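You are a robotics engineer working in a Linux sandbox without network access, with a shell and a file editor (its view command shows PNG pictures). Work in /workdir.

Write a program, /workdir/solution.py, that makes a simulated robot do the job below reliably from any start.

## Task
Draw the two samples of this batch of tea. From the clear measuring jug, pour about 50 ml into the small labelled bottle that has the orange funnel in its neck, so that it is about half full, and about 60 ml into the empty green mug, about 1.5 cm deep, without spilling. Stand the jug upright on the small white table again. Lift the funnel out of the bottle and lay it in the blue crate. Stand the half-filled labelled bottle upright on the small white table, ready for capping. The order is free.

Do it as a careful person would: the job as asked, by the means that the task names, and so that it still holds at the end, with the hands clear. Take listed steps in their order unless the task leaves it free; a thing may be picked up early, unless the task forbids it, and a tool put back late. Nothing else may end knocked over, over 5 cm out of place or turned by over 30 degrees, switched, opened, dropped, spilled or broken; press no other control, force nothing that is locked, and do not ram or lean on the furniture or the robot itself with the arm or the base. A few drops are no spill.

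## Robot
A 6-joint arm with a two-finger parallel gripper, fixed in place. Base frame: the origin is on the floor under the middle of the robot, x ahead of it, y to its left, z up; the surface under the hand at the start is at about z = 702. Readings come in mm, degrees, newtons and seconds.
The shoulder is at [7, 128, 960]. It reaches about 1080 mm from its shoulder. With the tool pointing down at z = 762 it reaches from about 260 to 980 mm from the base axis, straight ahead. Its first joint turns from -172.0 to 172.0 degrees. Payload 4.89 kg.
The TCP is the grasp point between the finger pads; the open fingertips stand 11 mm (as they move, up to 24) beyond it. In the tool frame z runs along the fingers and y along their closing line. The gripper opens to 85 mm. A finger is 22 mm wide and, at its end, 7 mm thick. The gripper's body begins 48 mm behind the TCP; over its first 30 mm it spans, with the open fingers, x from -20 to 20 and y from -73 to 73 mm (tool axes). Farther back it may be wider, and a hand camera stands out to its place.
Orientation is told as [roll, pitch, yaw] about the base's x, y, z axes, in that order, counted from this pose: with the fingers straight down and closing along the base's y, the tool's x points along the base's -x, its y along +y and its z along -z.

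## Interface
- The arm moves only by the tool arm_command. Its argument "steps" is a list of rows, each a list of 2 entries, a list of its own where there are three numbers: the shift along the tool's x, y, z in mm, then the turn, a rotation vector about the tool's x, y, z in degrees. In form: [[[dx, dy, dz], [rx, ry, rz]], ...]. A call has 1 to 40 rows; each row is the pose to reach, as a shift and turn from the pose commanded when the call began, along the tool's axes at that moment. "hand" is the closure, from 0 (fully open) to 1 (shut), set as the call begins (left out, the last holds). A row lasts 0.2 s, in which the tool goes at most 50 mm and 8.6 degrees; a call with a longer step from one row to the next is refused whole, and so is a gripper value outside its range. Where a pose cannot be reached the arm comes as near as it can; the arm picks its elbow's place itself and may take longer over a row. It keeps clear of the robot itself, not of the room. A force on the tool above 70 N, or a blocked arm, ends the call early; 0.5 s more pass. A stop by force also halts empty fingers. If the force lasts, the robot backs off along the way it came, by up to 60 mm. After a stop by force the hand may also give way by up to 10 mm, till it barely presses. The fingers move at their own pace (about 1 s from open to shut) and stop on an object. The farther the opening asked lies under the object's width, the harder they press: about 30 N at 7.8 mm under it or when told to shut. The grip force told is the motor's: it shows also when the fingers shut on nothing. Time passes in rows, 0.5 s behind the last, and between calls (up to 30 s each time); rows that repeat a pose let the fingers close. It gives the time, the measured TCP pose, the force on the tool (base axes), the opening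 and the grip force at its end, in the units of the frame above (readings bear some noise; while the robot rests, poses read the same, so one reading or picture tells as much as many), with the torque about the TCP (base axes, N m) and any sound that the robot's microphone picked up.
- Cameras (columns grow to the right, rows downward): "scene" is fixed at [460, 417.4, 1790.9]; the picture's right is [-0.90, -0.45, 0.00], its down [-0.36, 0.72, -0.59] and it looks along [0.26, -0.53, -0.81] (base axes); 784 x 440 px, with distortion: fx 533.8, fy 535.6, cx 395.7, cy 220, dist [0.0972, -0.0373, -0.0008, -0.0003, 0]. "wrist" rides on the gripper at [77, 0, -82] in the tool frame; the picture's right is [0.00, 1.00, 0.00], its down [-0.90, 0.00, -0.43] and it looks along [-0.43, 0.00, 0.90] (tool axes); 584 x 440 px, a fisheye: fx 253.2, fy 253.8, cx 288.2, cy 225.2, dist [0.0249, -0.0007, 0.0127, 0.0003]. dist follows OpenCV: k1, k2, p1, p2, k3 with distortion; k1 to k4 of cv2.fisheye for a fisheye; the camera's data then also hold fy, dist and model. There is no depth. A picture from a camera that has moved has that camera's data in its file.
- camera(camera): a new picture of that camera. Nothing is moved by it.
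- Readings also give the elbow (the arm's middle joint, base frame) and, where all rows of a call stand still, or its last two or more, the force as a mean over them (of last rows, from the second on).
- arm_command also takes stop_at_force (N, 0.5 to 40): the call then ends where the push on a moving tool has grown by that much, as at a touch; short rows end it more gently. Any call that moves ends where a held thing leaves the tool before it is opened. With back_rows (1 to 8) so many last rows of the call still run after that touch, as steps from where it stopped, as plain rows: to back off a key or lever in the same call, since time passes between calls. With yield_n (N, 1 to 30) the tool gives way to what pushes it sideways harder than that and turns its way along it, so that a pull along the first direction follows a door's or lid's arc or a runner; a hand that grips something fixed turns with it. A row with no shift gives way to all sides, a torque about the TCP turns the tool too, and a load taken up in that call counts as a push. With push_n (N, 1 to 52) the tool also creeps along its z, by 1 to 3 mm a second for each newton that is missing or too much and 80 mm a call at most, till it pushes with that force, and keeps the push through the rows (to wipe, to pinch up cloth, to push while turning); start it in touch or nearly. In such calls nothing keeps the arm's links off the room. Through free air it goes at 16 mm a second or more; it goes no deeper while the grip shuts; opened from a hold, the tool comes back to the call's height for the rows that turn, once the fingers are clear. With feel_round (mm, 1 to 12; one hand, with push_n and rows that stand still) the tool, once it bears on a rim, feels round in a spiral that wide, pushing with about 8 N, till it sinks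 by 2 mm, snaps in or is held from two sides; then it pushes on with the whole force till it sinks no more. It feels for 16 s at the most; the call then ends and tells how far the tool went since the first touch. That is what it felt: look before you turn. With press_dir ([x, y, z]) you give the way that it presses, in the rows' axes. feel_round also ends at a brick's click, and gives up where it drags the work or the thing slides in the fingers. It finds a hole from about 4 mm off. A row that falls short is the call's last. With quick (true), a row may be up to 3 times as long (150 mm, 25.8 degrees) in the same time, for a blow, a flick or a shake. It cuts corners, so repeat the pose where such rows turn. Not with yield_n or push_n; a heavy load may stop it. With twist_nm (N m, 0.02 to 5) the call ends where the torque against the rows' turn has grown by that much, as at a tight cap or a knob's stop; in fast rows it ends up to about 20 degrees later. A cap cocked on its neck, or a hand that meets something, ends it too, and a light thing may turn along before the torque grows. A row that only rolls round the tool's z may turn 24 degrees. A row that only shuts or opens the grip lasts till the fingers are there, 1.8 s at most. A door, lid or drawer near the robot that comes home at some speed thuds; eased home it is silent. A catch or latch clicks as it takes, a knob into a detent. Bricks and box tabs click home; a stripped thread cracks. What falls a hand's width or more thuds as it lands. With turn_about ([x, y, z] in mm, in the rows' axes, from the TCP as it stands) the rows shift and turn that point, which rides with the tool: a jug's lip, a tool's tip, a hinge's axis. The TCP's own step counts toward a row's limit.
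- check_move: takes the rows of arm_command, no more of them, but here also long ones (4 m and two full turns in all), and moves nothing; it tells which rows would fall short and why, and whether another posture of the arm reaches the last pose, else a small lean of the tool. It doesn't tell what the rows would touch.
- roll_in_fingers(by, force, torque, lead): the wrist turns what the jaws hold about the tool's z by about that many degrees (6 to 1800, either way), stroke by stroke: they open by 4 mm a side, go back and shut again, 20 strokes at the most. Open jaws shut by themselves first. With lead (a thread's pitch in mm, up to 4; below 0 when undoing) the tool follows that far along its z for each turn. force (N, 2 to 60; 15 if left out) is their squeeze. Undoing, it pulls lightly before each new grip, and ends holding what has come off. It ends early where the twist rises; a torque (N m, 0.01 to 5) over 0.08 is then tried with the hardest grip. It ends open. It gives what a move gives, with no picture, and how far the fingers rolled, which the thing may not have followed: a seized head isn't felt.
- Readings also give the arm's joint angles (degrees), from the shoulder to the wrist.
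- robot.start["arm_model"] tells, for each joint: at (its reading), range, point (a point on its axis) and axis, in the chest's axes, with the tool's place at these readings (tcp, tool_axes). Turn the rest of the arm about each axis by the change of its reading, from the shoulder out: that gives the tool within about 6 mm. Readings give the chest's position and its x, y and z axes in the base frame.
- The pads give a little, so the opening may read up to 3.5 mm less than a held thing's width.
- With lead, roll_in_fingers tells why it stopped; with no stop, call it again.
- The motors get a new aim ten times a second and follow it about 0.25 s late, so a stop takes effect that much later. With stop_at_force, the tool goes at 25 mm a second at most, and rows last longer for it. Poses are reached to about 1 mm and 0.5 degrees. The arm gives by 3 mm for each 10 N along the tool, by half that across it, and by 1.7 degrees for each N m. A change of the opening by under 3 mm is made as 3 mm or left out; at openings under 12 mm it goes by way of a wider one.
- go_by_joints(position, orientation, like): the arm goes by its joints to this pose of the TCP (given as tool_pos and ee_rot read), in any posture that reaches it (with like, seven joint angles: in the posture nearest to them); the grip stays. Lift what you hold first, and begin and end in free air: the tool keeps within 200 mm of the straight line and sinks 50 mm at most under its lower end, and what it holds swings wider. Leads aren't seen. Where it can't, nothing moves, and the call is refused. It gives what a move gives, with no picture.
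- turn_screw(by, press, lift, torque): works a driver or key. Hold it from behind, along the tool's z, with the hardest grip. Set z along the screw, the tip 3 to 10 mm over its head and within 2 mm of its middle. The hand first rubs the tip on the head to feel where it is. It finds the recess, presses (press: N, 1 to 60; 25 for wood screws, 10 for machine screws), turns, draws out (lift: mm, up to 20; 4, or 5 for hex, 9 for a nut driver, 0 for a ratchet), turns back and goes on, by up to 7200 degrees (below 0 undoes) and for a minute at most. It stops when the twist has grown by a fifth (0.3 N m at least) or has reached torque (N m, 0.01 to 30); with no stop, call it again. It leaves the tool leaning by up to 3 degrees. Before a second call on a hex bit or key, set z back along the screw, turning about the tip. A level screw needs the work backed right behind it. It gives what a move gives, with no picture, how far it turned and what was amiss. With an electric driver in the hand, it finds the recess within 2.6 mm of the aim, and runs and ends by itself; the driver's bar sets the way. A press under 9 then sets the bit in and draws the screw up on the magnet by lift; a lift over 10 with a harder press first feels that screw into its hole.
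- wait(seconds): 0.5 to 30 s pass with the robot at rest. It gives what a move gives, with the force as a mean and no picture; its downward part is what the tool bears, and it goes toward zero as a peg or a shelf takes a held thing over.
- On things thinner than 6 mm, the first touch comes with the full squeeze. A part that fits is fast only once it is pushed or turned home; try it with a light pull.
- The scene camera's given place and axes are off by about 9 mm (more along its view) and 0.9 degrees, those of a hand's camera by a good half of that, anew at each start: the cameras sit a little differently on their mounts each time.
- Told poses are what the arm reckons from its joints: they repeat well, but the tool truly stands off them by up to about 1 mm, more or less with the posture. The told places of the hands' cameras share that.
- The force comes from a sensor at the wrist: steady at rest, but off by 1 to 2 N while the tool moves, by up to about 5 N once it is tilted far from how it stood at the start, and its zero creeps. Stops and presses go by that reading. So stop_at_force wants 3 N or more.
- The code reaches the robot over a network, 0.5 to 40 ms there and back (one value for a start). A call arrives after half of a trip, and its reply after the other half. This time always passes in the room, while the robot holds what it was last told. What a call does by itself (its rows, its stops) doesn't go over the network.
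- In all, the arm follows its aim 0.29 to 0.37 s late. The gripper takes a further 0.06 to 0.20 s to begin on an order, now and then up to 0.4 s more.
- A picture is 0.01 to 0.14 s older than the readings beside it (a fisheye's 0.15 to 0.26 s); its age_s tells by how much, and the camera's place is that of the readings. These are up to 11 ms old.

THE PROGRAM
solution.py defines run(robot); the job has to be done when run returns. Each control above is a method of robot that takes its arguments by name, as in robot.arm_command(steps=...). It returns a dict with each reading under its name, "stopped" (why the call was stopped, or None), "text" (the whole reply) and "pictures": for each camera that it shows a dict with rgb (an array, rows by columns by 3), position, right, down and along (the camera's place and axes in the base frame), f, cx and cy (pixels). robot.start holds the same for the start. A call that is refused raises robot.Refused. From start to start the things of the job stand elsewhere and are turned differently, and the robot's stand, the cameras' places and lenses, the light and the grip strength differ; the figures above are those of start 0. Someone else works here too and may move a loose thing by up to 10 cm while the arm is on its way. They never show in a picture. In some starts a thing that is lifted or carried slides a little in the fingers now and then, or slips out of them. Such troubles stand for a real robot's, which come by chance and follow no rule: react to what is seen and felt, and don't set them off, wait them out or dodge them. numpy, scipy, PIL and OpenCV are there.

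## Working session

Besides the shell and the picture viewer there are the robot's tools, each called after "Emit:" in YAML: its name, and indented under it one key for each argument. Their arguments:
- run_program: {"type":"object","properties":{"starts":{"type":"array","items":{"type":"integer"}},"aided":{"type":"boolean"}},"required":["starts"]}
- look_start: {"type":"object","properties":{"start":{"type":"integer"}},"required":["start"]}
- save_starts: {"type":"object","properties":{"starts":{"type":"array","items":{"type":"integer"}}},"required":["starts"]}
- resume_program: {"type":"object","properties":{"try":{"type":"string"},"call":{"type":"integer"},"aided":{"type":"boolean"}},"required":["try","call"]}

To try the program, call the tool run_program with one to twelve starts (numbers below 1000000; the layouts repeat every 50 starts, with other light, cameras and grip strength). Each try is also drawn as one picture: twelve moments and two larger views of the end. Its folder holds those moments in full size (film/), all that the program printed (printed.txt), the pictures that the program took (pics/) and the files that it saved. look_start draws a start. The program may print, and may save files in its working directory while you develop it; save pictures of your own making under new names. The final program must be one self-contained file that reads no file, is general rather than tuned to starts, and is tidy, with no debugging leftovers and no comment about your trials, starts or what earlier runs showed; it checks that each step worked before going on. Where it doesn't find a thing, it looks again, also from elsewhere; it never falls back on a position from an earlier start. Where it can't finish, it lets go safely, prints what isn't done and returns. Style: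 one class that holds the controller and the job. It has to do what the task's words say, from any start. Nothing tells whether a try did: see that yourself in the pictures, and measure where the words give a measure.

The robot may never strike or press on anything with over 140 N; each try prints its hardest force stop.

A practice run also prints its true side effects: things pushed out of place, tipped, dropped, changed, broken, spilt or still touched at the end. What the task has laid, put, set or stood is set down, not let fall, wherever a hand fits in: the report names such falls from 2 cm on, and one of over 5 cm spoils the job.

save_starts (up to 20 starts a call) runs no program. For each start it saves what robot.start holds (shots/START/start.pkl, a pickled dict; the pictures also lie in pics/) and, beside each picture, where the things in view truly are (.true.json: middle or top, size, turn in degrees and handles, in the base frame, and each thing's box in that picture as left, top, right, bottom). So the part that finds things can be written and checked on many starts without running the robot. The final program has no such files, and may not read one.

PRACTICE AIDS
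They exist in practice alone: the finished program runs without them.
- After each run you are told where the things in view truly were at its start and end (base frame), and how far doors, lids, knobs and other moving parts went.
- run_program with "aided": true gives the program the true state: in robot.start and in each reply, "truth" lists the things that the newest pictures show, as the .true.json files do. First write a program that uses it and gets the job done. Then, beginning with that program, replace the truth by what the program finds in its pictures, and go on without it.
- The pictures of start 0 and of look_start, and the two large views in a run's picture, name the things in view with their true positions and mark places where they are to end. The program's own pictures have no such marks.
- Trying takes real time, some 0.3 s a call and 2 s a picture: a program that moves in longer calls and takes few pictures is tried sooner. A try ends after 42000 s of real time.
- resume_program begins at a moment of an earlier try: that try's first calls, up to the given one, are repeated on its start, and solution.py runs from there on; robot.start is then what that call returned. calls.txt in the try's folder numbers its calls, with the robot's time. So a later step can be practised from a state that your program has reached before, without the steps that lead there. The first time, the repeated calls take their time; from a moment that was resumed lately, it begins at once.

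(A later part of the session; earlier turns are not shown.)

Emit:
run_program:
  starts: [5025,5021,1276,1072]

```text
start 5025: the program ran to its end; ended at 292 s after 185 calls; force stops 0; side effects: none; picture: runs/039_start5025/film.png
truly, at the start (base frame, mm): measuring jug middle [909.0, 132.0, 1009.0], turned -179.0 degrees; labelled sample bottle middle [570.0, -50.0, 756.0], turned -90.0 degrees; tasting mug middle [478.0, 154.0, 749.0], turned 64.0 degrees; white lap table top [965.0, -50.0, 949.0], turned -90.0 degrees; small orange funnel middle [570.0, -50.0, 815.0], turned -90.0 degrees; crate top [384.0, -206.0, 714.0], turned -99.0 degrees; blue bottle cap middle [255.0, 524.0, 862.0], turned -70.0 degrees
truly, at the end (base frame, mm): measuring jug middle [875.0, 125.0, 1009.0], turned 19.0 degrees; labelled sample bottle middle [867.0, -230.0, 1003.0], turned -157.0 degrees; tasting mug middle [478.0, 154.0, 749.0], turned 64.0 degrees; white lap table top [965.0, -50.0, 949.0], turned -90.0 degrees; small orange funnel middle [352.0, -176.0, 735.0], turned -120.0 degrees; crate top [384.0, -206.0, 714.0], turned -99.0 degrees
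truly, parts that move: right table leg turns from 0 (shut) to 99 (open) degrees: -0 at the start, -0 to -0 on the way, -0 at the end
Poured 62 ml into the mug.
Poured 54 ml into the funnel.
Trouble: the jug bears too early to be level.
The job is done.

start 5021: the program ran to its end; ended at 244 s after 173 calls; force stops 0; side effects: spilled 14 ml or g; funnel was dragged, not carried; something was spilt; picture: runs/039_start5021/film.png
truly, at the start (base frame, mm): measuring jug middle [957.0, 131.0, 1009.0], turned 10.0 degrees; labelled sample bottle middle [620.0, -50.0, 756.0], turned -90.0 degrees; tasting mug middle [452.0, -37.0, 749.0], turned 84.0 degrees; white lap table top [1015.0, -50.0, 949.0], turned -90.0 degrees; small orange funnel middle [620.0, -50.0, 815.0], turned -90.0 degrees; crate top [462.0, -313.0, 714.0], turned -19.0 degrees
truly, at the end (base frame, mm): measuring jug middle [657.0, 105.0, 762.0], turned -1.0 degrees; labelled sample bottle middle [674.0, -7.0, 722.0], turned -52.0 degrees; tasting mug middle [483.0, -34.0, 749.0], turned 89.0 degrees; white lap table top [1015.0, -50.0, 949.0], turned -90.0 degrees; small orange funnel middle [726.0, 34.0, 728.0], turned -70.0 degrees; crate top [462.0, -313.0, 714.0], turned -19.0 degrees
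truly, parts that move: left table leg turns from 0 (shut) to 99 (open) degrees: -0 at the start, -0 to -0 on the way, -0 at the end
Trouble: the jug has swung in the fingers.
Trouble: the jug bears too early to be level.
Trouble: a move fell short (out of reach).
Trouble: a move fell short (out of reach).
Trouble: a move fell short (out of reach).
Trouble: a move fell short (out of reach).
Trouble: a move fell short (out of reach).
Trouble: a move fell short (out of reach).
Trouble: a move fell short (out of reach).
Trouble: a move fell short (out of reach).
Trouble: a move fell short (stopped in row 18: the arm was blocked (forearm on something outside); the commanded pose is now the measured one).
Trouble: a move fell short (out of reach).
Trouble: zero-size array to reduction operation minimum which has no identity.
Trouble: zero-size array to reduction operation minimum which has no identity.
Trouble: zero-size array to reduction operation minimum which has no identity.
Not done: pour the mug's sample; pour the bottle's sample; stand the jug on the white table; lay the funnel in the crate; stand the bottle on the white table.

start 1276: the program ran to its end; ended at 236 s after 147 calls; force stops 0; side effects: none; picture: runs/039_start1276/film.png
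truly, at the start (base frame, mm): measuring jug middle [957.0, 181.0, 1009.0], turned 10.0 degrees; labelled sample bottle middle [620.0, 0.0, 756.0], turned -90.0 degrees; tasting mug middle [763.0, 78.0, 749.0], turned 114.0 degrees; white lap table top [1015.0, 0.0, 949.0], turned -90.0 degrees; small orange funnel middle [620.0, 0.0, 815.0], turned -90.0 degrees; crate top [473.0, -390.0, 714.0], turned -107.0 degrees
truly, at the end (base frame, mm): measuring jug middle [960.0, 181.0, 1009.0], turned 10.0 degrees; labelled sample bottle middle [917.0, -188.0, 1003.0], turned -128.0 degrees; tasting mug middle [763.0, 78.0, 749.0], turned 114.0 degrees; white lap table top [1015.0, 0.0, 949.0], turned -90.0 degrees; small orange funnel middle [436.0, -362.0, 735.0], turned -127.0 degrees; crate top [473.0, -390.0, 714.0], turned -107.0 degrees
truly, parts that move: left table leg turns from 0 (shut) to 99 (open) degrees: -0 at the start, -0 to -0 on the way, -0 at the end; right table leg turns from 0 (shut) to 99 (open) degrees: -0 at the start, -0 to -0 on the way, -0 at the end
Poured 64 ml into the mug.
Poured 47 ml into the funnel.
The job is done.

start 1072: the program ran to its end; ended at 234 s after 143 calls; force stops 0; side effects: none; picture: runs/039_start1072/film.png
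truly, at the start (base frame, mm): measuring jug middle [957.0, 131.0, 1009.0], turned 10.0 degrees; labelled sample bottle middle [620.0, -50.0, 756.0], turned -90.0 degrees; tasting mug middle [417.0, 71.0, 749.0], turned -64.0 degrees; white lap table top [1015.0, -50.0, 949.0], turned -90.0 degrees; small orange funnel middle [620.0, -50.0, 815.0], turned -90.0 degrees; crate top [413.0, -244.0, 714.0], turned -73.0 degrees
truly, at the end (base frame, mm): measuring jug middle [959.0, 132.0, 1009.0], turned 10.0 degrees; labelled sample bottle middle [915.0, -239.0, 1003.0], turned -137.0 degrees; tasting mug middle [417.0, 71.0, 749.0], turned -63.0 degrees; white lap table top [1015.0, -50.0, 949.0], turned -90.0 degrees; small orange funnel middle [382.0, -278.0, 735.0], turned -30.0 degrees; crate top [413.0, -244.0, 714.0], turned -73.0 degrees
truly, parts that move: right table leg turns from 0 (shut) to 99 (open) degrees: -0 at the start, -0 to -0 on the way, -0 at the end
Poured 61 ml into the mug.
Poured 55 ml into the funnel.
The job is done.
```

```bash
cd /workdir; cat runs/039_start5021/log.txt | cut -c1-190; for r in 5025 1276 1072; do echo; grep "tea take_jug\|tea lift\|take jug\|held\|down jug" runs/039_start$r/log.txt; done
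```

```text
14.1 survey [ 6.7 -1.1  2.7 -0.6 -0.2 -0.3] 702.0 [450.4 -56.1] [620.7 -51.3] [ 465. -310.] 162.0
23.8   tea find_jug [ 972.   131.7 1027.9]
26.3   tea find_jug [ 971.9  131.8 1027.4]
26.3 jug [971.9 131.8 949. ] 10.2
29.1   tea take_jug [ 972.   132.1 1027.3]
37.3 take jug 22.4 27.8
40.5   tea lift_jug [ 975.   130.7 1051.3]
45.3   held None
53.1   held None
53.1   look ['funnel', 'mug']
61.1   held None
61.1   look []
65.8   held None
65.8   look ['funnel']
70.9   held None
70.9   look ['funnel', 'mug']
75.6   held None
75.6   look ['funnel', 'mug']
83.1   held None
83.1   look ['mug']
87.8   held None
87.8   look ['mug']
93.8   held None
93.8   look ['mug']
100.9   held None
100.9   look ['mug']
105.7   held None
105.7   look ['mug']
114.4   held [ 11.9   0.2 -60.5] [ 0.3 31.5 -0.1] 355.6
114.4 recover [749.1  11.9 982.7] 22.8 None
126.2   held [ -3.1  -1.3 -28.8] [-0.  26.1  0. ] 359.1
134.2 recover [ 915.5  123.5 1092.4] 22.8 stopped in row 9: the force on the tool changed by as much as was asked; the commanded pose now lies on the row's line, as far along as the tool got
141.4   held [  2.2   0.9 -18.9] [-0.8 16.1  0.1] None
145.6   off [-107.9  -20.9    0.3] 1.8 None ['move', 'put_jug_back', 'pour']
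146.7 recover [ 840.8  107.7 1117.5] 22.8 None
147.7   off [1.2 0.1 0.2] 3.7 None ['_rc2', 'attempt', 'work']
152.0   held [ 0.5  0.1 -7.3] [0.3 5.4 0. ] None
155.3   off [-183.7  -34.3    0.5] 1.3 None ['move', 'put_jug_back', 'pour']
156.4 recover [ 777.8   96.4 1121.5] 22.8 None
157.5   off [4.  0.6 5.5] 6.0 None ['_rc2', 'attempt', 'work']
161.0   held [-2.1 -0.2 -0.1] [-0.2  0.4 -0. ] None
164.2   off [-183.6  -34.3    0.3] 1.4 None ['move', 'put_jug_back', 'pour']
165.4 recover [ 780.1   97.1 1120. ] 22.8 None
166.6   off [5.4 1.  7.8] 7.7 None ['_rc2', 'attempt', 'work']
170.2   held [-0.5  0.4  0.1] [ 0.1  0.1 -0. ] None
173.3   off [-199.2  -36.5    0.1] 1.0 None ['move', 'put_jug_back', 'attempt']
174.4 recover [ 765.    94.7 1119.4] 22.8 None
175.6   off [4.8 0.5 8.4] 7.5 None ['_rc2', 'attempt', 'work']
178.8   held [ 0.5  0.1 -0.1] [-0.1 -0.   0. ] None
182.0   off [-172.7  -32.4    0.8] 1.5 None ['move', 'put_jug_back', 'attempt']
183.2 recover [ 791.2   98.5 1120.3] 22.8 None
184.4   off [5.2 1.5 8.5] 7.7 None ['_rc2', 'attempt', 'work']
187.9   held [ 0.8 -0.3  0. ] [0.1 0.2 0. ] None
191.0   off [-199.7  -37.2    0.5] 1.2 None ['move', 'put_jug_back', 'attempt']
192.1 recover [ 763.8   93.9 1120.3] 22.8 None
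193.3   off [5.4 1.3 8.2] 7.6 None ['_rc2', 'attempt', 'work']
196.5   held [-1.6 -0.2 -0.4] [ 0.1  0.1 -0. ] None
199.8   off [-183.5  -34.3    0.5] 1.1 None ['move', 'put_jug_back', 'attempt']
200.9 recover [ 781.7   97.3 1119.6] 22.8 None
202.1   off [5.9 1.  9.1] 7.6 None ['_rc2', 'attempt', 'work']
205.7   held [12.  -2.5 -2. ] [-1.5  1.1  0.1] None
207.3   off [-6.3 -3.7 -1.7] 2.1 None ['move', 'put_jug_back', 'attempt']
208.4 recover [ 735.8   91.1 1125.3] 22.8 None
209.7   off [ 6.8  2.3 11.3] 9.2 None ['_rc2', 'attempt', 'work']
213.7   off [-0.5 -0.1 39.2] 0.2 stopped in row 18: the arm was blocked (forearm on something outside); the commanded pose is now the measured one ['go', 'set_down', 'attempt']
213.7 recover [649.5  99.9 914.9] 22.8 stopped in row 18: the arm was blocked (forearm on something outside); the commanded pose is now the measured one
215.6   off [  4.5   1.6 -77.4] 7.3 None ['_rc2', 'attempt', 'run']
222.3 down jug [650.3  99.7] -1.2 w 22.8
225.3   off [70.  12.4 -6.8] 0.5 None ['move', 'release', 'set_down']
226.4 recover [646.3  99.  851.1] 46.8 None
229.3   off [ 70.3  13.7 -23.5] 0.7 None ['_rc2', 'attempt', 'run']
231.0 recover [643.1  99.1 854. ] 85.2 None
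233.3   off [ 70.1  12.9 -25.3] 0.0 None ['_rc2', 'attempt', 'run']
234.6 recover [639.8  98.2 855.7] 85.2 None
236.9   off [ 69.8  12.7 -24.8] 0.5 None ['_rc2', 'attempt', 'run']

84.7   tea take_jug [ 887.   128.1 1026. ]
92.1 take jug 22.4 20.6
95.3   tea lift_jug [ 889.   128.2 1049.6]
175.2   held [ 1.2 -0.8 -3.6] [-0.1  2.   0. ] 252.6
188.2   held [  3.6   0.  -12. ] [-0.   7.9  0. ] 253.1
197.4 down jug [825.8 106.9] 1.2 w 22.4

33.3   tea take_jug [ 971.1  183.  1026.8]
41.1 take jug 22.4 25.1
44.4   tea lift_jug [ 972.3  182.4 1051.1]
49.0   held [ 0.2 -0.2 -2.3] [-0.2  2.5 -0. ] 371.8
53.8   held [ 2.5  0.  -6.2] [-0.1  4.4  0. ] 369.6
88.6   held [ 2.6 -0.2 -6.4] [-0.3  4.9 -0. ] 305.4
106.3   held [-1.4  0.5  0. ] [ 0.4 -0.2 -0. ] None
126.2   held [ 0.6 -0.1 -3.1] [ 0.   2.4 -0. ] 258.9
136.1 down jug [907.2 171.7] 1.9 w 22.4

27.8   tea take_jug [ 972.6  132.  1025.9]
35.9 take jug 22.4 34.8
39.1   tea lift_jug [ 976.1  131.6 1050. ]
108.7   held [ 0.5 -0.1 -0.3] [ 0.4  0.  -0. ] None
138.3 down jug [909.9 121.5] 0.6 w 22.4
```

View /workdir/runs/039_start5021/film.png

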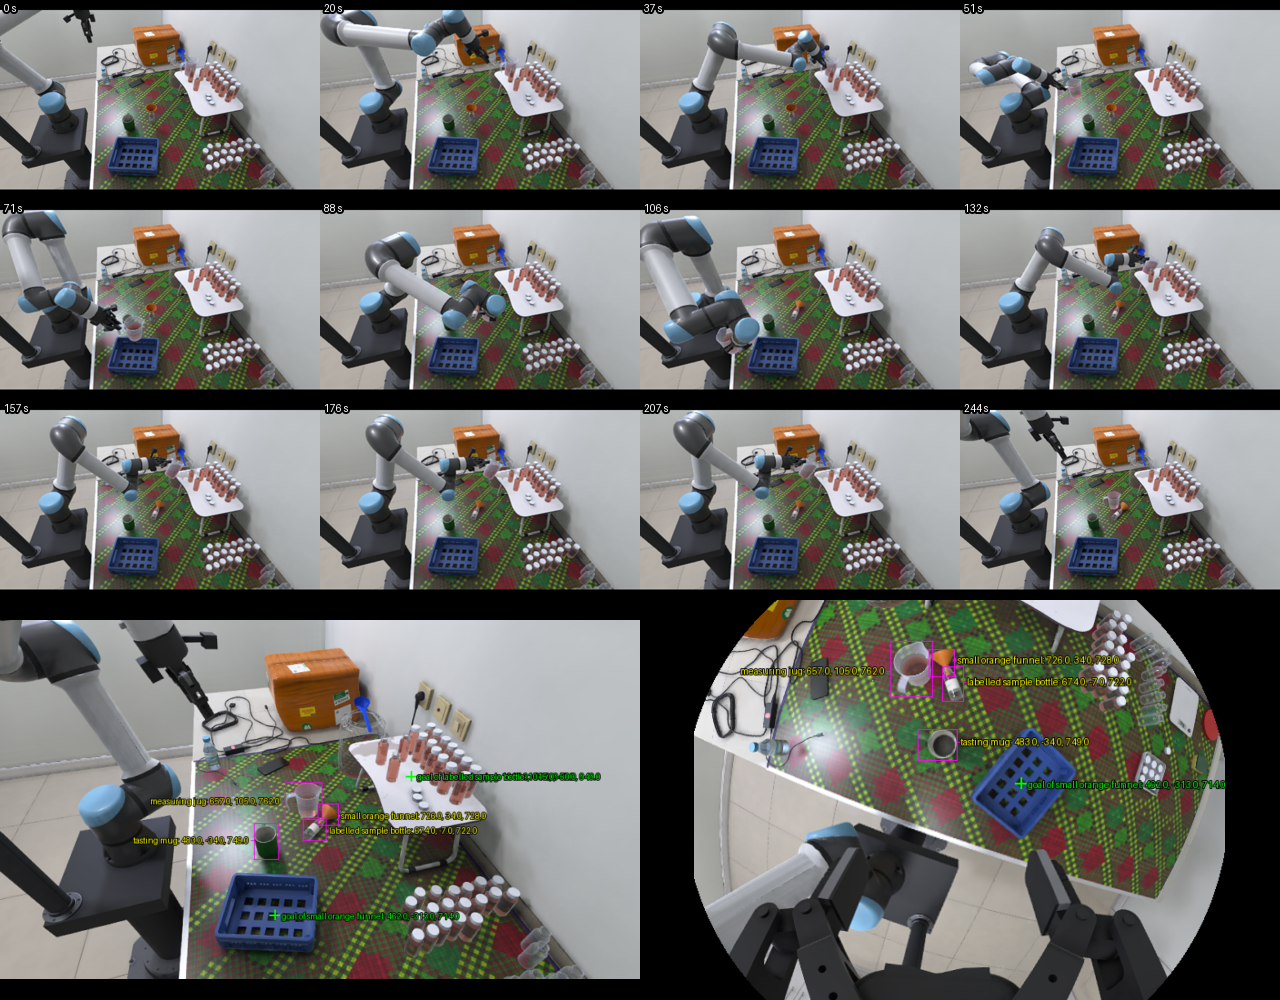

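```bash
cd /workdir && wc -l src/*.py && cat src/a_head.py
```

```text
  380 src/a_head.py
  250 src/b_find.py
  771 src/c_job.py
 1401 total
"""Draws two samples of tea from a measuring jug, clears the funnel away and stands the bottle ready for capping.

Lengths are in mm, angles in degrees, volumes in ml. A pose is a pair (position, axes) in the base frame.
"""
import re
from types import SimpleNamespace

import cv2
import numpy as np
from scipy.ndimage import map_coordinates
from scipy.optimize import least_squares
from scipy.spatial.transform import Rotation

UP = np.array([0.0, 0.0, 1.0])
TOOL_DOWN = np.diag([-1.0, 1.0, -1.0])
CAMERA = np.array([77.0, 0.0, -82.0])                  # the wrist camera in the tool frame
FIRST_JOINT, WRIST_OFFSET = np.array([60.0, 0.0, 0.0]), 133.0

# Sizes of the things; heights count from a thing's own foot, profiles are (radius, height).
BENCH_Z = 702.0
TABLE_HEIGHT = 247.0                                   # the small white table
JUG_HEIGHT, JUG_RIM, JUG_LIP = 120.0, 49.0, 56.0
JUG_BORE, JUG_TAPER, JUG_FLOOR = 37.0, 0.078, 2.0
JUG_FRONT = np.array([(56, 120), (46.5, 95), (38.5, 0), (-38.5, 0)], float)
JUG_HANDLE = np.array([(57, 111), (63, 111), (69, 111), (75, 110), (80, 107), (83, 104), (85, 101), (87, 97),
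                       (88, 93), (88, 89)], float)
JUG_GRIP = np.array([-63.0, 0.0, 97.0])                # the TCP's place on the handle
MUG_PROFILE = np.array([(39, 95), (62, 85), (71, 77), (77, 62)], float)
FUNNEL_PROFILE = np.array([(39.5, 151)], float)        # as it sits in the bottle
FUNNEL_RIM, FUNNEL_LENGTH, FUNNEL_LYING = 37.5, 74.0, 66.0
FUNNEL_SHAPE = np.array([(5, 0), (8, 32), (37.5, 70), (38.5, 74)])
BOTTLE_PROFILE = np.array([(19.5, 2), (19.5, 21), (19.5, 40), (19.5, 59), (19.5, 80), (11.5, 108)])
CRATE_HEIGHT, CRATE_FLOOR, CRATE_WALL, CRATE_HALF = 85.0, 12.0, 19.0, np.array([135.0, 100.0])


# ---------------------------------------------------------------- geometry

def turn(vector):
    return Rotation.from_rotvec(np.asarray(vector, float), degrees=True).as_matrix()


def turn_between(a, b):
    """Rotation vector, in the axes a, that takes a to b."""
    return Rotation.from_matrix(a.T @ b).as_rotvec(degrees=True)


def way(heading):
    a = np.radians(heading)
    return np.stack([np.cos(a), np.sin(a), np.zeros_like(a)], -1)


def bearing(vector):
    return float(np.degrees(np.arctan2(vector[1], vector[0])))


def wrap(angle):
    return (angle + 180.0) % 360.0 - 180.0


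def at_height(point, z):
    return np.array([point[0], point[1], z], float)


def apart(a, b):
    return float(np.hypot(a[0] - b[0], a[1] - b[1]))


def circle(radius, first=0.0, last=360.0, count=72):
    return radius * way(np.linspace(first, last, count, endpoint=False))


def tool_axes(heading, lean):
    """Tool with its camera side toward the heading and its fingers leaning that way from straight down."""
    return turn([0, 0, heading]) @ turn([0, -lean, 0]) @ np.diag([1.0, -1.0, -1.0])


def jug_axes(heading, tilt=0.0):
    """Jug with its spout (its x) toward the heading, tipped forward."""
    return turn([0, 0, heading]) @ turn([0, tilt, 0])


def camera_pose(position, heading, lean):
    """The tool's pose that puts the wrist camera there."""
    axes = tool_axes(heading, lean)
    return np.asarray(position, float) - axes @ CAMERA, axes


def drawn_back(pose, distance):
    return pose[0] - pose[1][:, 2] * distance, pose[1]


def raised(pose, height):
    return pose[0] + UP * height, pose[1]


def arm_heading(position):
    """Heading of the arm's plane at this place. The last joint cannot turn the camera side through it."""
    return bearing(position - FIRST_JOINT) - np.degrees(np.arcsin(min(WRIST_OFFSET / apart(position, FIRST_JOINT), 1)))


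def tool_heading(pose):
    """Heading of the tool's camera side, counted so that a turn between two such headings suits the last joint."""
    dead = arm_heading(pose[0])
    return dead + (bearing(pose[1][:, 1]) + 90 - dead) % 360


def between(start, goal, shares):
    """Poses on the straight way from start to goal."""
    first, last = tool_heading(start), tool_heading(goal)
    rest = turn([0, 0, -first]) @ start[1]
    bend = turn_between(rest, turn([0, 0, -last]) @ goal[1])
    return [(start[0] + (goal[0] - start[0]) * s, turn([0, 0, first + (last - first) * s]) @ rest @ turn(bend * s))
            for s in shares]


def eased(rows):
    """Shares of a move that starts and ends gently and whose longest step is 1 / rows."""
    count = int(np.ceil(rows))
    slope = min(count, 4)
    steps = np.convolve(np.ones(count), np.ones(slope))
    return np.cumsum(steps) / steps.sum()


def line(start, goal, speed, spin):
    """The rows of an eased, straight move whose steps keep to that shift and turn."""
    quarters = between(start, goal, np.linspace(0, 1, 5))
    angle = sum(np.linalg.norm(turn_between(a[1], b[1])) for a, b in zip(quarters, quarters[1:]))
    return between(start, goal, eased(max(np.linalg.norm(goal[0] - start[0]) / speed, angle / spin, 1)))


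def closure(opening):
    return float(np.clip(1 - opening / 85.0, 0, 1))


def level_volume(depth):
    def cube(z):
        return (JUG_BORE + JUG_TAPER * z) ** 3
    return np.pi * (cube(depth) - cube(JUG_FLOOR)) / (3 * JUG_TAPER) / 1000


def level_depth(volume):
    depths = np.arange(JUG_FLOOR, JUG_HEIGHT)
    return np.interp(volume, level_volume(depths), depths)


def brim_tilt(volume):
    """Tilt at which that much tea just reaches the lip."""
    tilts = np.arange(5.0, 89.0, 0.5)
    z = np.arange(JUG_FLOOR + 0.25, JUG_HEIGHT, 0.5)
    r = JUG_BORE + JUG_TAPER * z
    c = np.clip(((z - JUG_HEIGHT) / np.tan(np.radians(tilts))[:, None] + JUG_LIP - 1) / r, -1, 1)
    held = (r * r * (np.arccos(c) - c * np.sqrt(1 - c * c))).sum(1) * 0.5 / 1000
    return float(np.interp(-volume, -held, tilts))


def pour_tilt(volume, amount):
    """Tilt at which a brisk pour gives that amount: 7.1 ml a degree past the brim, later from a full jug."""
    return brim_tilt(volume) + 1.0 + amount / 7.1 + max(volume - 300, 0) / 75


def lip_height(profile, tilt, back, margin=4.0):
    """Lowest height of the lip, so far back from a vessel's middle, at which the tipped jug clears that vessel."""
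    outline = np.vstack([np.linspace(a, b, 40) for a, b in zip(JUG_FRONT, JUG_FRONT[1:])]) - JUG_FRONT[0]
    x, _, z = (np.insert(outline, 1, 0, axis=1) @ jug_axes(0, tilt).T).T
    top = np.interp(back - x - margin, *profile.T, right=0.0)
    return float((top + margin - z).max())


# ---------------------------------------------------------------- pictures

def make_view(picture, mount, opening=85.0):
    """A fisheye picture with its camera. mount corrects the told camera place; clear masks the lens's edge and hand."""
    u, _, v = np.linalg.svd(np.column_stack([picture["right"], picture["down"], picture["along"]]))
    axes = u @ v
    row, column = np.ogrid[:picture["rgb"].shape[0], :picture["rgb"].shape[1]]
    across, down = np.abs(column - picture["cx"]), row - picture["cy"]
    finger = across - 2.0 * opening / 2
    hand = ((down > 25) & (finger > -22) & (finger < 55)) | ((down > 72) & (finger > -22)) | (down > 145)
    return SimpleNamespace(
        rgb=picture["rgb"], origin=np.asarray(picture["position"], float) + axes @ mount[:3],
        axes=axes @ turn(mount[3:6]), focal=np.array([picture["f"], picture["fy"]]),
        middle=np.array([picture["cx"], picture["cy"]]), dist=np.asarray(picture["dist"], float)[:4],
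        clear=((np.hypot(across, down) < 275) & (row > 2) & ~hand).astype(np.uint8))


def project(view, points):
    q = (np.asarray(points, float) - view.origin) @ view.axes
    r = np.hypot(q[..., 0], q[..., 1]) + 1e-9
    t = np.arctan2(r, q[..., 2])
    k, s = view.dist, np.minimum(t, 1.3) ** 2
    t = t * (1 + s * (k[0] + s * (k[1] + s * (k[2] + s * k[3]))))
    return q[..., :2] * (t / r)[..., None] * view.focal + view.middle


def onto_height(view, pixels, z):
    """Where the rays through these pixels meet a level plane."""
    flat = (np.asarray(pixels, float).reshape(-1, 1, 2) - view.middle) / view.focal
    flat = cv2.fisheye.undistortPoints(flat, np.eye(3), view.dist).reshape(-1, 2)
    rays = np.column_stack([flat, np.ones(len(flat))]) @ view.axes.T
    return view.origin + rays * ((z - view.origin[2]) / rays[:, 2])[:, None]


def in_sight(view, pixels):
    return map_coordinates(view.clear, [pixels[..., 1], pixels[..., 0]], order=0) > 0


def hide(view, points):
    """Masks what lies behind the convex body with these corners."""
    cv2.fillConvexPoly(view.clear, cv2.convexHull(project(view, points).round().astype(np.int32)), 0)


def plan_view(view, image, z, centre, half, step):
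    """The image laid flat on a level plane: flat[row, column] shows grid[row, column] where seen[row, column]."""
    xs, ys = (np.arange(c - h, c + h, step) for c, h in zip(centre[:2], np.broadcast_to(half, 2)))
    grid = np.stack([*np.meshgrid(xs, ys), np.full((len(ys), len(xs)), z)], -1)
    pixels = project(view, grid).astype(np.float32)
    return cv2.remap(image, pixels[..., 0], pixels[..., 1], cv2.INTER_LINEAR), grid, in_sight(view, pixels)


def smooth(image, sigma=0.8):
    return cv2.GaussianBlur(image.astype(np.float32), (0, 0), sigma)


def sample(image, pixels):
    return map_coordinates(image, [pixels[..., 1], pixels[..., 0]], order=1, mode="nearest")


def ramp(value, low, high):
    return np.clip((value - low) / (high - low), 0, 1)


def colours(view):
    return np.moveaxis(smooth(view.rgb), 2, 0)


def paleness(view):
    return smooth(view.rgb.min(2), 0.7)


def lightness(view):
    return np.log(paleness(view) + 15)


def whiteness(view):
    low, high = paleness(view), smooth(view.rgb.max(2), 0.7)
    return low / (high + 10) + 0.5 * np.log(low + 15)


def warmth(view):
    r, _, b = colours(view)
    return r - b


def orangeness(view):
    r, g, b = colours(view)
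    hue = (g - b) / np.maximum(r - b, 1)
    return ramp((r - b) / (r + 10), 0.35, 0.6) * ramp(hue, 0.08, 0.2) * ramp(-hue, -0.8, -0.62) * ramp(r, 25, 50)


def blueness(view):
    r, g, b = colours(view)
    return ramp((b - r) / (b + 8), 0.28, 0.42) * ramp((b - g) / (b + 8), 0.12, 0.25)


def redness(view):
    r, g, _ = colours(view)
    return ramp((r - g) / (r + 10), 0.08, 0.3)


def tint(view):
    """The faint blue of clear plastic."""
    r, g, b = colours(view)
    blue = (b - (r + g) / 2) / (b + 20)
    return np.where(blue > 0.25, -0.1, blue).astype(np.float32)


def outward(pixels):
    """Unit normals of a convex curve."""
    along = np.gradient(pixels, axis=0)
    normals = np.column_stack([along[:, 1], -along[:, 0]]) / np.linalg.norm(along, axis=1)[:, None]
    return normals * np.sign(((pixels - pixels.mean(0)) * normals).sum())


def nearest_edges(image, pixels, normals, reach):
    """The steepest fall of the image along each normal: its pixel and its strength."""
    offsets = np.arange(-reach - 1, reach + 1.01, 0.5)
    profile = sample(image, pixels[:, None] + normals[:, None] * offsets[None, :, None])
    fall = profile[:, :-3] - profile[:, 3:]
    i, rows = np.clip(fall.argmax(1), 1, fall.shape[1] - 2), np.arange(len(fall))
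    a, b, c = fall[rows, i - 1], fall[rows, i], fall[rows, i + 1]
    shift = offsets[i] + 0.75 + 0.5 * np.clip(0.5 * (a - c) / np.minimum(a - 2 * b + c, -1e-6), -1, 1)
    return pixels + normals * shift[:, None], b


def fit_curve(view, image, curve, guess, reaches, stiffness=0.0, usable=None):
    """Moves curve(x) onto the edge where the image falls outward. Gives x and the share of the seen curve that fits."""
    x = guess = np.asarray(guess, float)
    share = 0.0
    for reach in reaches:
        pixels = project(view, curve(x))
        normals = outward(pixels)
        edges, strength = nearest_edges(image, pixels, normals, reach)
        seen = in_sight(view, pixels) if usable is None else usable(curve(x))
        if seen.sum() < 12:
            return x, 0.0
        weight = seen * np.sqrt(np.clip(strength / max(np.percentile(strength[seen], 60), 8.0), 0, 1))

        def miss(y):
            return ((project(view, curve(y)) - edges) * normals).sum(1)

        x = least_squares(lambda y: np.r_[miss(y) * weight, (y - guess) * stiffness], x,
                          loss="cauchy", f_scale=max(0.4, reach / 5), max_nfev=15).x
        share = float(((np.abs(miss(x)) < 0.7) & (weight > 0.45))[seen].mean())
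    return x, share


def find_discs(view, image, z, radius, centre, half, count=1):
    """Level discs at height z that stand out of the image nearly all round, as (contrast, middle), best first."""
    step = 3.0
    flat, grid, seen = plan_view(view, image, z, centre, np.add(half, radius + 9), step)
    flat, seen = smooth(flat, 0.6), seen.astype(np.float32)

    def shifted(source, offset):
        move = np.array([[1, 0, -offset[0] / step], [0, 1, -offset[1] / step]])
        return cv2.warpAffine(source, move, source.shape[::-1])

    contrast = [(shifted(flat, d * (radius - 3)) - shifted(flat, d * (radius + 6))) * shifted(seen, d * (radius + 6))
                for d in circle(1.0, count=20)]
    score = np.sort(contrast, axis=0)[6] * 0.75 + np.clip(contrast, -0.5, 0.5).mean(0) * 0.25
    found = []
    for _ in range(count):
        row, column = np.unravel_index(score.argmax(), score.shape)
        found.append((float(score[row, column]), grid[row, column]))
        cv2.circle(score, (int(column), int(row)), int(radius / step), 0, -1)
    return found


def cloth_matches(views, z, slack):
    """Pixels that show the same bit of the cloth's pattern, for each pair of views."""
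    step, patch = 2.0, 22
    edge, flats = patch + slack, []
    for view in views:
        flat, grid, seen = plan_view(view, view.rgb, z, (500, -80), (400, 560), step)
        plain = plan_view(view, blueness(view) + orangeness(view), z, (500, -80), (400, 560), step)[0] > 0.7
        flats.append((smooth(flat, 0.7) - smooth(flat, 8), seen & (smooth(plain, 3) < 0.5)))
    for i, j in zip(*np.triu_indices(len(views), 1)):
        both = cv2.erode((flats[i][1] & flats[j][1]).astype(np.uint8), np.ones((2 * patch, 2 * patch)))
        pairs = []
        for r, c in np.argwhere(both[edge:-edge:24, edge:-edge:24]) * 24 + edge:
            score = cv2.matchTemplate(flats[j][0][r - edge:r + edge + 1, c - edge:c + edge + 1],
                                      flats[i][0][r - patch:r + patch + 1, c - patch:c + patch + 1],
                                      cv2.TM_CCOEFF_NORMED)
            _, best, _, (u, v) = cv2.minMaxLoc(score)
            if best > 0.6 and min(u, v) > 0 and max(u, v) < 2 * slack:
                fine = [0.5 * (a - b) / (a - 2 * best + b - 1e-9)
                        for a, b in (score[v, [u - 1, u + 1]], score[[v - 1, v + 1], u])]
                pairs.append([grid[r, c], grid[r, c] + step * np.r_[np.add(fine, (u, v)) - slack, 0]])
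        if pairs:
            yield i, j, project(views[i], np.array(pairs)[:, 0]), project(views[j], np.array(pairs)[:, 1])


def calibrate(pictures):
    """The wrist camera's true mount and the bench's height, from the cloth as several pictures show it."""
    x = np.zeros(7)
    for slack, scale in ((22, 1.5), (5, 0.6)):
        views = [make_view(p, x) for p in pictures]
        matches = list(cloth_matches(views, BENCH_Z + x[6], slack))
        if sum(len(m[2]) for m in matches) < 40:
            return None
        told = [make_view(p, np.zeros(6)) for p in pictures]

        def miss(y):
            for view, given in zip(views, told):
                view.origin, view.axes = given.origin + given.axes @ y[:3], given.axes @ turn(y[3:6])
            z = BENCH_Z + y[6]
            gaps = np.vstack([onto_height(views[i], a, z) - onto_height(views[j], b, z) for i, j, a, b in matches])
            return np.r_[gaps[:, :2].ravel(), y * [0.1, 0.1, 0.1, 0.5, 0.5, 0.5, 10.0]]

        x = least_squares(miss, x, loss="soft_l1", f_scale=scale, x_scale=[5, 5, 5, 0.5, 0.5, 0.5, 1]).x
    return x[:6], BENCH_Z + x[6]
```

```bash
cd /workdir && cat src/b_find.py
```

```text
# ---------------------------------------------------------------- finding things

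def fit_rim(view, vessel, guess, reaches=(4, 2)):
    """The middle of a vessel's rim near the guess, and the share of the seen rim that fits."""
    radius = vessel.profile[0, 0]

    def on_outline(points):
        wall = circle(np.cos(np.radians(vessel.flare))) - UP * np.sin(np.radians(vessel.flare))
        return in_sight(view, project(view, points)) & ((wall * (view.origin - points)).sum(1) < 0)

    def rim(x):
        return at_height(x, guess[2]) + circle(x[2]) @ turn([x[3], x[4], 0]).T

    stiffness = np.array([0.01, 0.01, 0.5, 1 / vessel.rock, 1 / vessel.rock])
    x, share = fit_curve(view, vessel.edge(view), rim, [*guess[:2], radius, 0, 0], reaches, stiffness, on_outline)
    return at_height(x, guess[2]), share if abs(x[2] - radius) < 3.5 else 0.0


def find_rims(view, vessel, bench, centre, half):
    """Likely places of a vessel's rim, as (quality, middle)."""
    radius, height = vessel.profile[0]
    found = []
    for contrast, guess in find_discs(view, vessel.colour(view), bench + height, radius, centre, half, count=3):
        middle, share = fit_rim(view, vessel, guess)
        if contrast > 0.12 and share > 0.5:
            found.append((min(contrast, 0.6) * share, middle))
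    return found


def best_rim(view, vessel, bench, known):
    """The likeliest place of a vessel's rim near where it was known to be, or None."""
    found = find_rims(view, vessel, bench, known, 130)
    return max(found, key=lambda sighting: sighting[0])[1] if found else None


def agreed(sightings):
    """The best place that more than one view agrees on."""
    groups = [[s for s in sightings if apart(s[1], middle) < 8] for _, middle in sightings]
    groups = [g for g in groups if len(g) > 1]
    if not groups:
        return None
    best = max(groups, key=lambda g: sum(quality for quality, _ in g))
    return np.average([middle for _, middle in best], axis=0, weights=[quality for quality, _ in best])


def find_crate(views, bench, centre, half, least):
    """The middle of the blue crate's top and the heading of its long side, if at least that share of it shows."""
    step, border, blue = 5.0, 25.0, 2.0
    for view in views:
        flat, grid, seen = plan_view(view, blueness(view), bench + CRATE_HEIGHT, centre, np.add(half, 200), step)
        blue = np.minimum(blue, np.where(seen, cv2.morphologyEx(flat, cv2.MORPH_CLOSE, np.ones((7, 7))), 2.0))
    evidence = np.where(blue < 2, 2 * blue - 1, 0).astype(np.float32)
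    offsets = np.stack(np.meshgrid(*[np.arange(-40, 41) * step] * 2), -1)
    best = (0.0, None, None)
    for heading in np.arange(0.0, 180.0, 3.0):
        outside = (np.abs(offsets @ turn([0, 0, heading])[:2, :2]) - CRATE_HALF).max(-1)
        shape = ((np.abs(outside + border) < border) * 1.0 - (np.abs(outside - border / 2) < border / 2))
        score = cv2.matchTemplate(evidence, shape.astype(np.float32), cv2.TM_CCORR) / np.abs(shape).sum()
        row, column = np.unravel_index(score.argmax(), score.shape)
        if score[row, column] > best[0]:
            best = (float(score[row, column]), grid[row + 40, column + 40], heading)
    return SimpleNamespace(middle=best[1], heading=best[2]) if best[0] > least else None


def find_table(view, z, centre, half):
    """The bare top of the small white table: its outline, and for each place the room round it."""
    step = 2.0
    flat, grid, seen = plan_view(view, paleness(view), z, centre, half, step)
    tone = np.log(smooth(flat, 1.0) + 10)
    even = np.hypot(*np.gradient(tone)) < 0.022
    bare = seen & even & (tone > np.percentile(tone[seen], 92) - 0.35)
    bare = cv2.morphologyEx(bare.astype(np.uint8), cv2.MORPH_OPEN, np.ones((3, 3)))
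    count, labels = cv2.connectedComponents(bare, connectivity=4)
    light = np.bincount(labels.ravel(), (flat.ravel() / flat.max()) ** 6.0, count)
    light[0] = 0
    top = labels == light.argmax()
    if count < 2 or top.sum() * step ** 2 < 15000:
        return None
    room = cv2.distanceTransform(np.pad(top, 1).astype(np.uint8), cv2.DIST_L2, 5)[1:-1, 1:-1] * step
    outline = cv2.convexHull(grid[top][:, :2].astype(np.float32))[:, 0]
    return SimpleNamespace(outline=outline, front=outline[:, 0].min(), places=grid[top], room=room[top])


def tea_shore(foot, axes, depth, angles):
    """The line where level tea, so deep on the jug's axis, meets the wall."""
    rise = way(angles) @ axes[2]
    z = (depth * axes[2, 2] - JUG_BORE * rise) / (axes[2, 2] + JUG_TAPER * rise)
    return foot + (way(angles) * (JUG_BORE + JUG_TAPER * z)[:, None] + UP * z[:, None]) @ axes.T


def through_mouth(view, points, foot, axes):
    """Which points inside the jug the camera sees through its mouth."""
    eye, inside = (view.origin - foot) @ axes, (points - foot) @ axes
    crossing = eye + (inside - eye) * ((JUG_HEIGHT - eye[2]) / (inside[:, 2] - eye[2]))[:, None]
    return np.hypot(crossing[:, 0], crossing[:, 1]) < JUG_RIM - 4


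def find_tea(view, centre, half):
    """The middle of the tea's surface in the upright jug, whose foot is near the centre and at its height."""
    dark, level = -paleness(view), np.eye(3)
    image = 0.5 * redness(view) - lightness(view)
    best = (0.7, None)
    for depth in (30, 55, 80, 105):
        for _, guess in find_discs(view, image, centre[2] + depth, JUG_BORE + JUG_TAPER * depth, centre, half, count=2):
            x, share = fit_curve(
                view, dark, lambda x: tea_shore(at_height(x, centre[2]), level, x[2], np.arange(0.0, 360.0, 4.0)),
                [guess[0], guess[1], depth], (8, 4, 2),
                usable=lambda points: in_sight(view, project(view, points))
                & through_mouth(view, points, at_height(points.mean(0), centre[2]), level))
            inner = project(view, at_height(x, centre[2] + x[2]) + circle(0.6 * JUG_BORE))
            red, shallow = np.percentile(sample(redness(view), inner), 30) > 0.2, x[2] < 35 and share > 0.9
            if share > best[0] and 4 < x[2] < JUG_HEIGHT - 5 and (red or shallow):
                best = (share, at_height(x, centre[2] + x[2]))
    return best[1]


def find_spout(view, foot):
    """The heading of the standing jug's spout, from the strip of the handle opposite it."""
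    image, pale, headings = tint(view), paleness(view), np.arange(0.0, 360.0, 0.5)
    strip = foot - way(headings)[:, None] * JUG_HANDLE[:, :1] + UP * JUG_HANDLE[:, 1:]
    around = project(view, strip)
    brightness = sample(pale, around)
    table = np.median(sample(image, around)[brightness >= np.percentile(brightness, 70)])

    def tone(side):
        return np.maximum(sample(image, project(view, strip + way(headings + 90)[:, None] * side)), table)

    score = np.minimum(tone(9) - tone(15), tone(-9) - tone(-15)).clip(-0.01, 0.02).mean(1)
    off = wrap(headings - headings[score.argmax()])
    if score.max() < max(0.004, 1.3 * score[np.abs(off) > 15].max()):
        return None
    peak = np.maximum(score - 0.6 * score.max(), 0) * (np.abs(off) < 8)
    return headings[score.argmax()] + np.average(off, weights=peak)


def fit_jug_rim(view, foot, axes, reaches):
    """The share of the jug's rim that fits near this foot and these axes, with the foot and axes that it gives."""
    top = foot + axes[:, 2] * JUG_HEIGHT

    def pose(x):
        return top + axes @ x[:3], axes @ turn([x[3], x[4], 0])

    def rim(x):
        middle, tipped = pose(x)
        return middle + circle(JUG_RIM, 32, 328, 120) @ tipped.T

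    x, share = fit_curve(view, paleness(view), rim, np.zeros(5), reaches, stiffness=0.01,
                         usable=lambda points: np.ones(len(points), bool))
    middle, tipped = pose(x)
    return share, middle - tipped[:, 2] * JUG_HEIGHT, tipped


def fit_tea_level(view, image, foot, axes):
    """The share of the tea's edge in the jug that fits where the image falls outward, and the tea's depth."""
    def shore(x):
        return tea_shore(foot, axes, x[0], np.linspace(-140, 140, 100))

    def fall(x):
        pixels = project(view, shore(x))
        normals = outward(pixels)
        return np.median(sample(image, pixels - 1.5 * normals) - sample(image, pixels + 1.5 * normals))

    x, share = fit_curve(view, image, shore, max(np.arange(10.0, 110.0, 0.5)[:, None], key=fall), (4, 2),
                         usable=lambda points: through_mouth(view, points, foot, axes))
    return share, x[0]


def find_held_jug(view, grip, foot, axes):
    """The foot and axes of the jug that hangs from that grip, however it has swung, and its tea (None if unclear)."""
    fits = [fit_jug_rim(view, foot, axes, (4, 3, 2))]
    for pitch in (0, 5, -6, 12, -14, 20, 28, 36, 44):
        swing = turn(axes[:, 1] * pitch)
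        fits.append(fit_jug_rim(view, grip + swing @ (foot - grip), swing @ axes, (12, 7, 3, 2)))
    fits = [fit for fit in fits if fit[0] > 0.55 and np.linalg.norm((grip - fit[1]) @ fit[2] - JUG_GRIP) < 30]
    if not fits:
        return None
    _, foot, axes = max(fits, key=lambda fit: fit[0])
    share, depth = max(fit_tea_level(view, image, foot, axes) for image in (-paleness(view), warmth(view)))
    return SimpleNamespace(foot=foot, axes=axes, volume=level_volume(depth) if share > 0.6 else None)


def find_bottle(view, centre, half):
    """The foot of the bare, upright bottle, where its outline stands out of the cloth on all sides."""
    image = lightness(view)
    radii, heights = BOTTLE_PROFILE.T[:, :, None]
    out = circle(1.0, count=24)[:, None]
    for half, step in ((half, 2.5), (3.0, 0.5)):
        feet = plan_view(view, image, centre[2], centre, half, step)[1].reshape(-1, 1, 1, 3)
        inside, wall, outside = (feet + UP * heights + out * (radii + gap) for gap in (-2.5, 1.5, 3.0))
        rays, inside, outside = wall - view.origin, project(view, inside), project(view, outside)
        outline = np.ones(rays.shape[:-1], bool)
        for radius, height in BOTTLE_PROFILE:
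            crossing = view.origin + rays * (centre[2] + height - view.origin[2]) / rays[..., 2:]
            outline &= np.linalg.norm((crossing - feet)[..., :2], axis=-1) > radius
        contrast = np.tanh((sample(image, inside) - sample(image, outside)) / 0.3) * in_sight(view, outside)
        sides = (contrast * outline).reshape(len(feet), 4, -1).sum(2) / outline.reshape(len(feet), 4, -1).sum(2)
        score = (sides.mean(1) + sides.min(1)) / 2
        centre = feet[score.argmax(), 0, 0]
    return centre if score.max() > 0.45 else None


def sample_stands(view, foot):
    """Whether the round surface of the tea shows over that place on the white table, as in a standing bottle."""
    red = redness(view)
    return max(find_discs(view, red, foot[2] + depth, BOTTLE_PROFILE[0, 0] - 2, foot, 9)[0][0]
               for depth in range(30, 80, 10)) > 0.1


def resting_funnel(middle, heading):
    """The tip and axes of the funnel over that spot: lying with its stem toward the heading, or stem up (None)."""
    if heading is None:
        return middle + UP * FUNNEL_LENGTH, jug_axes(0, 180)
    return middle + way(heading) * 50 + UP * 5, jug_axes(heading, -FUNNEL_LYING)


def find_loose_funnel(view, floor, centre, half):
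    """The funnel on a level floor: the spot under it, its stem's heading, and the share of its outline that fits."""
    step, size, z = 2.0, 45, floor + 22
    flat, grid, seen = plan_view(view, orangeness(view), z, centre, half, step)
    orange = cv2.morphologyEx(((flat > 0.5) & seen).astype(np.uint8), cv2.MORPH_OPEN, np.ones((3, 3)))
    count, labels, stats, _ = cv2.connectedComponentsWithStats(orange)
    if count < 2 or stats[1:, cv2.CC_STAT_AREA].max() * step ** 2 < 1500:
        return None
    middle = at_height(grid[labels == 1 + stats[1:, cv2.CC_STAT_AREA].argmax()].mean(0), floor)
    orange, grid, seen = plan_view(view, orangeness(view), z, middle, (size + 12) * step, step)
    plain = plan_view(view, 1 - blueness(view), z, middle, (size + 12) * step, step)[0]
    evidence = (seen * np.where(orange > 0.5, 1, -plain)).astype(np.float32)
    fits = []
    for heading in [None, *range(0, 360, 6)]:
        tip, axes = resting_funnel(middle, heading)
        rings = [onto_height(view, project(view, tip + (circle(r, count=24) + UP * h) @ axes.T), z) - middle
                 for r, h in FUNNEL_SHAPE]
        shape = np.zeros((2 * size, 2 * size), np.float32)
        for pair in zip(rings, rings[1:]):
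            corners = np.vstack(pair)[:, :2] / step + size
            cv2.fillConvexPoly(shape, cv2.convexHull(corners.round().astype(np.int32)), 1)
        _, score, _, at = cv2.minMaxLoc(cv2.matchTemplate(evidence, shape, cv2.TM_CCORR))
        fits.append(SimpleNamespace(middle=at_height(grid[at[1] + size, at[0] + size], floor), heading=heading,
                                    share=score / max((evidence > 0).sum(), 1)))
    return max(fits, key=lambda fit: fit.share)


# flare: slope of the wall that has the rim's colour; rock: how far the rim may tilt;
# sample: what the jug gives up for it, with the drops that stay behind; back: the lip's place behind the middle.
MUG = SimpleNamespace(name="mug", profile=MUG_PROFILE, colour=whiteness, edge=paleness, flare=90.0, rock=0.1,
                      sample=62.0, back=15.0)
FUNNEL = SimpleNamespace(name="funnel", profile=FUNNEL_PROFILE, colour=orangeness, edge=warmth, flare=30.0, rock=8.0,
                         sample=52.0, back=12.0)
```

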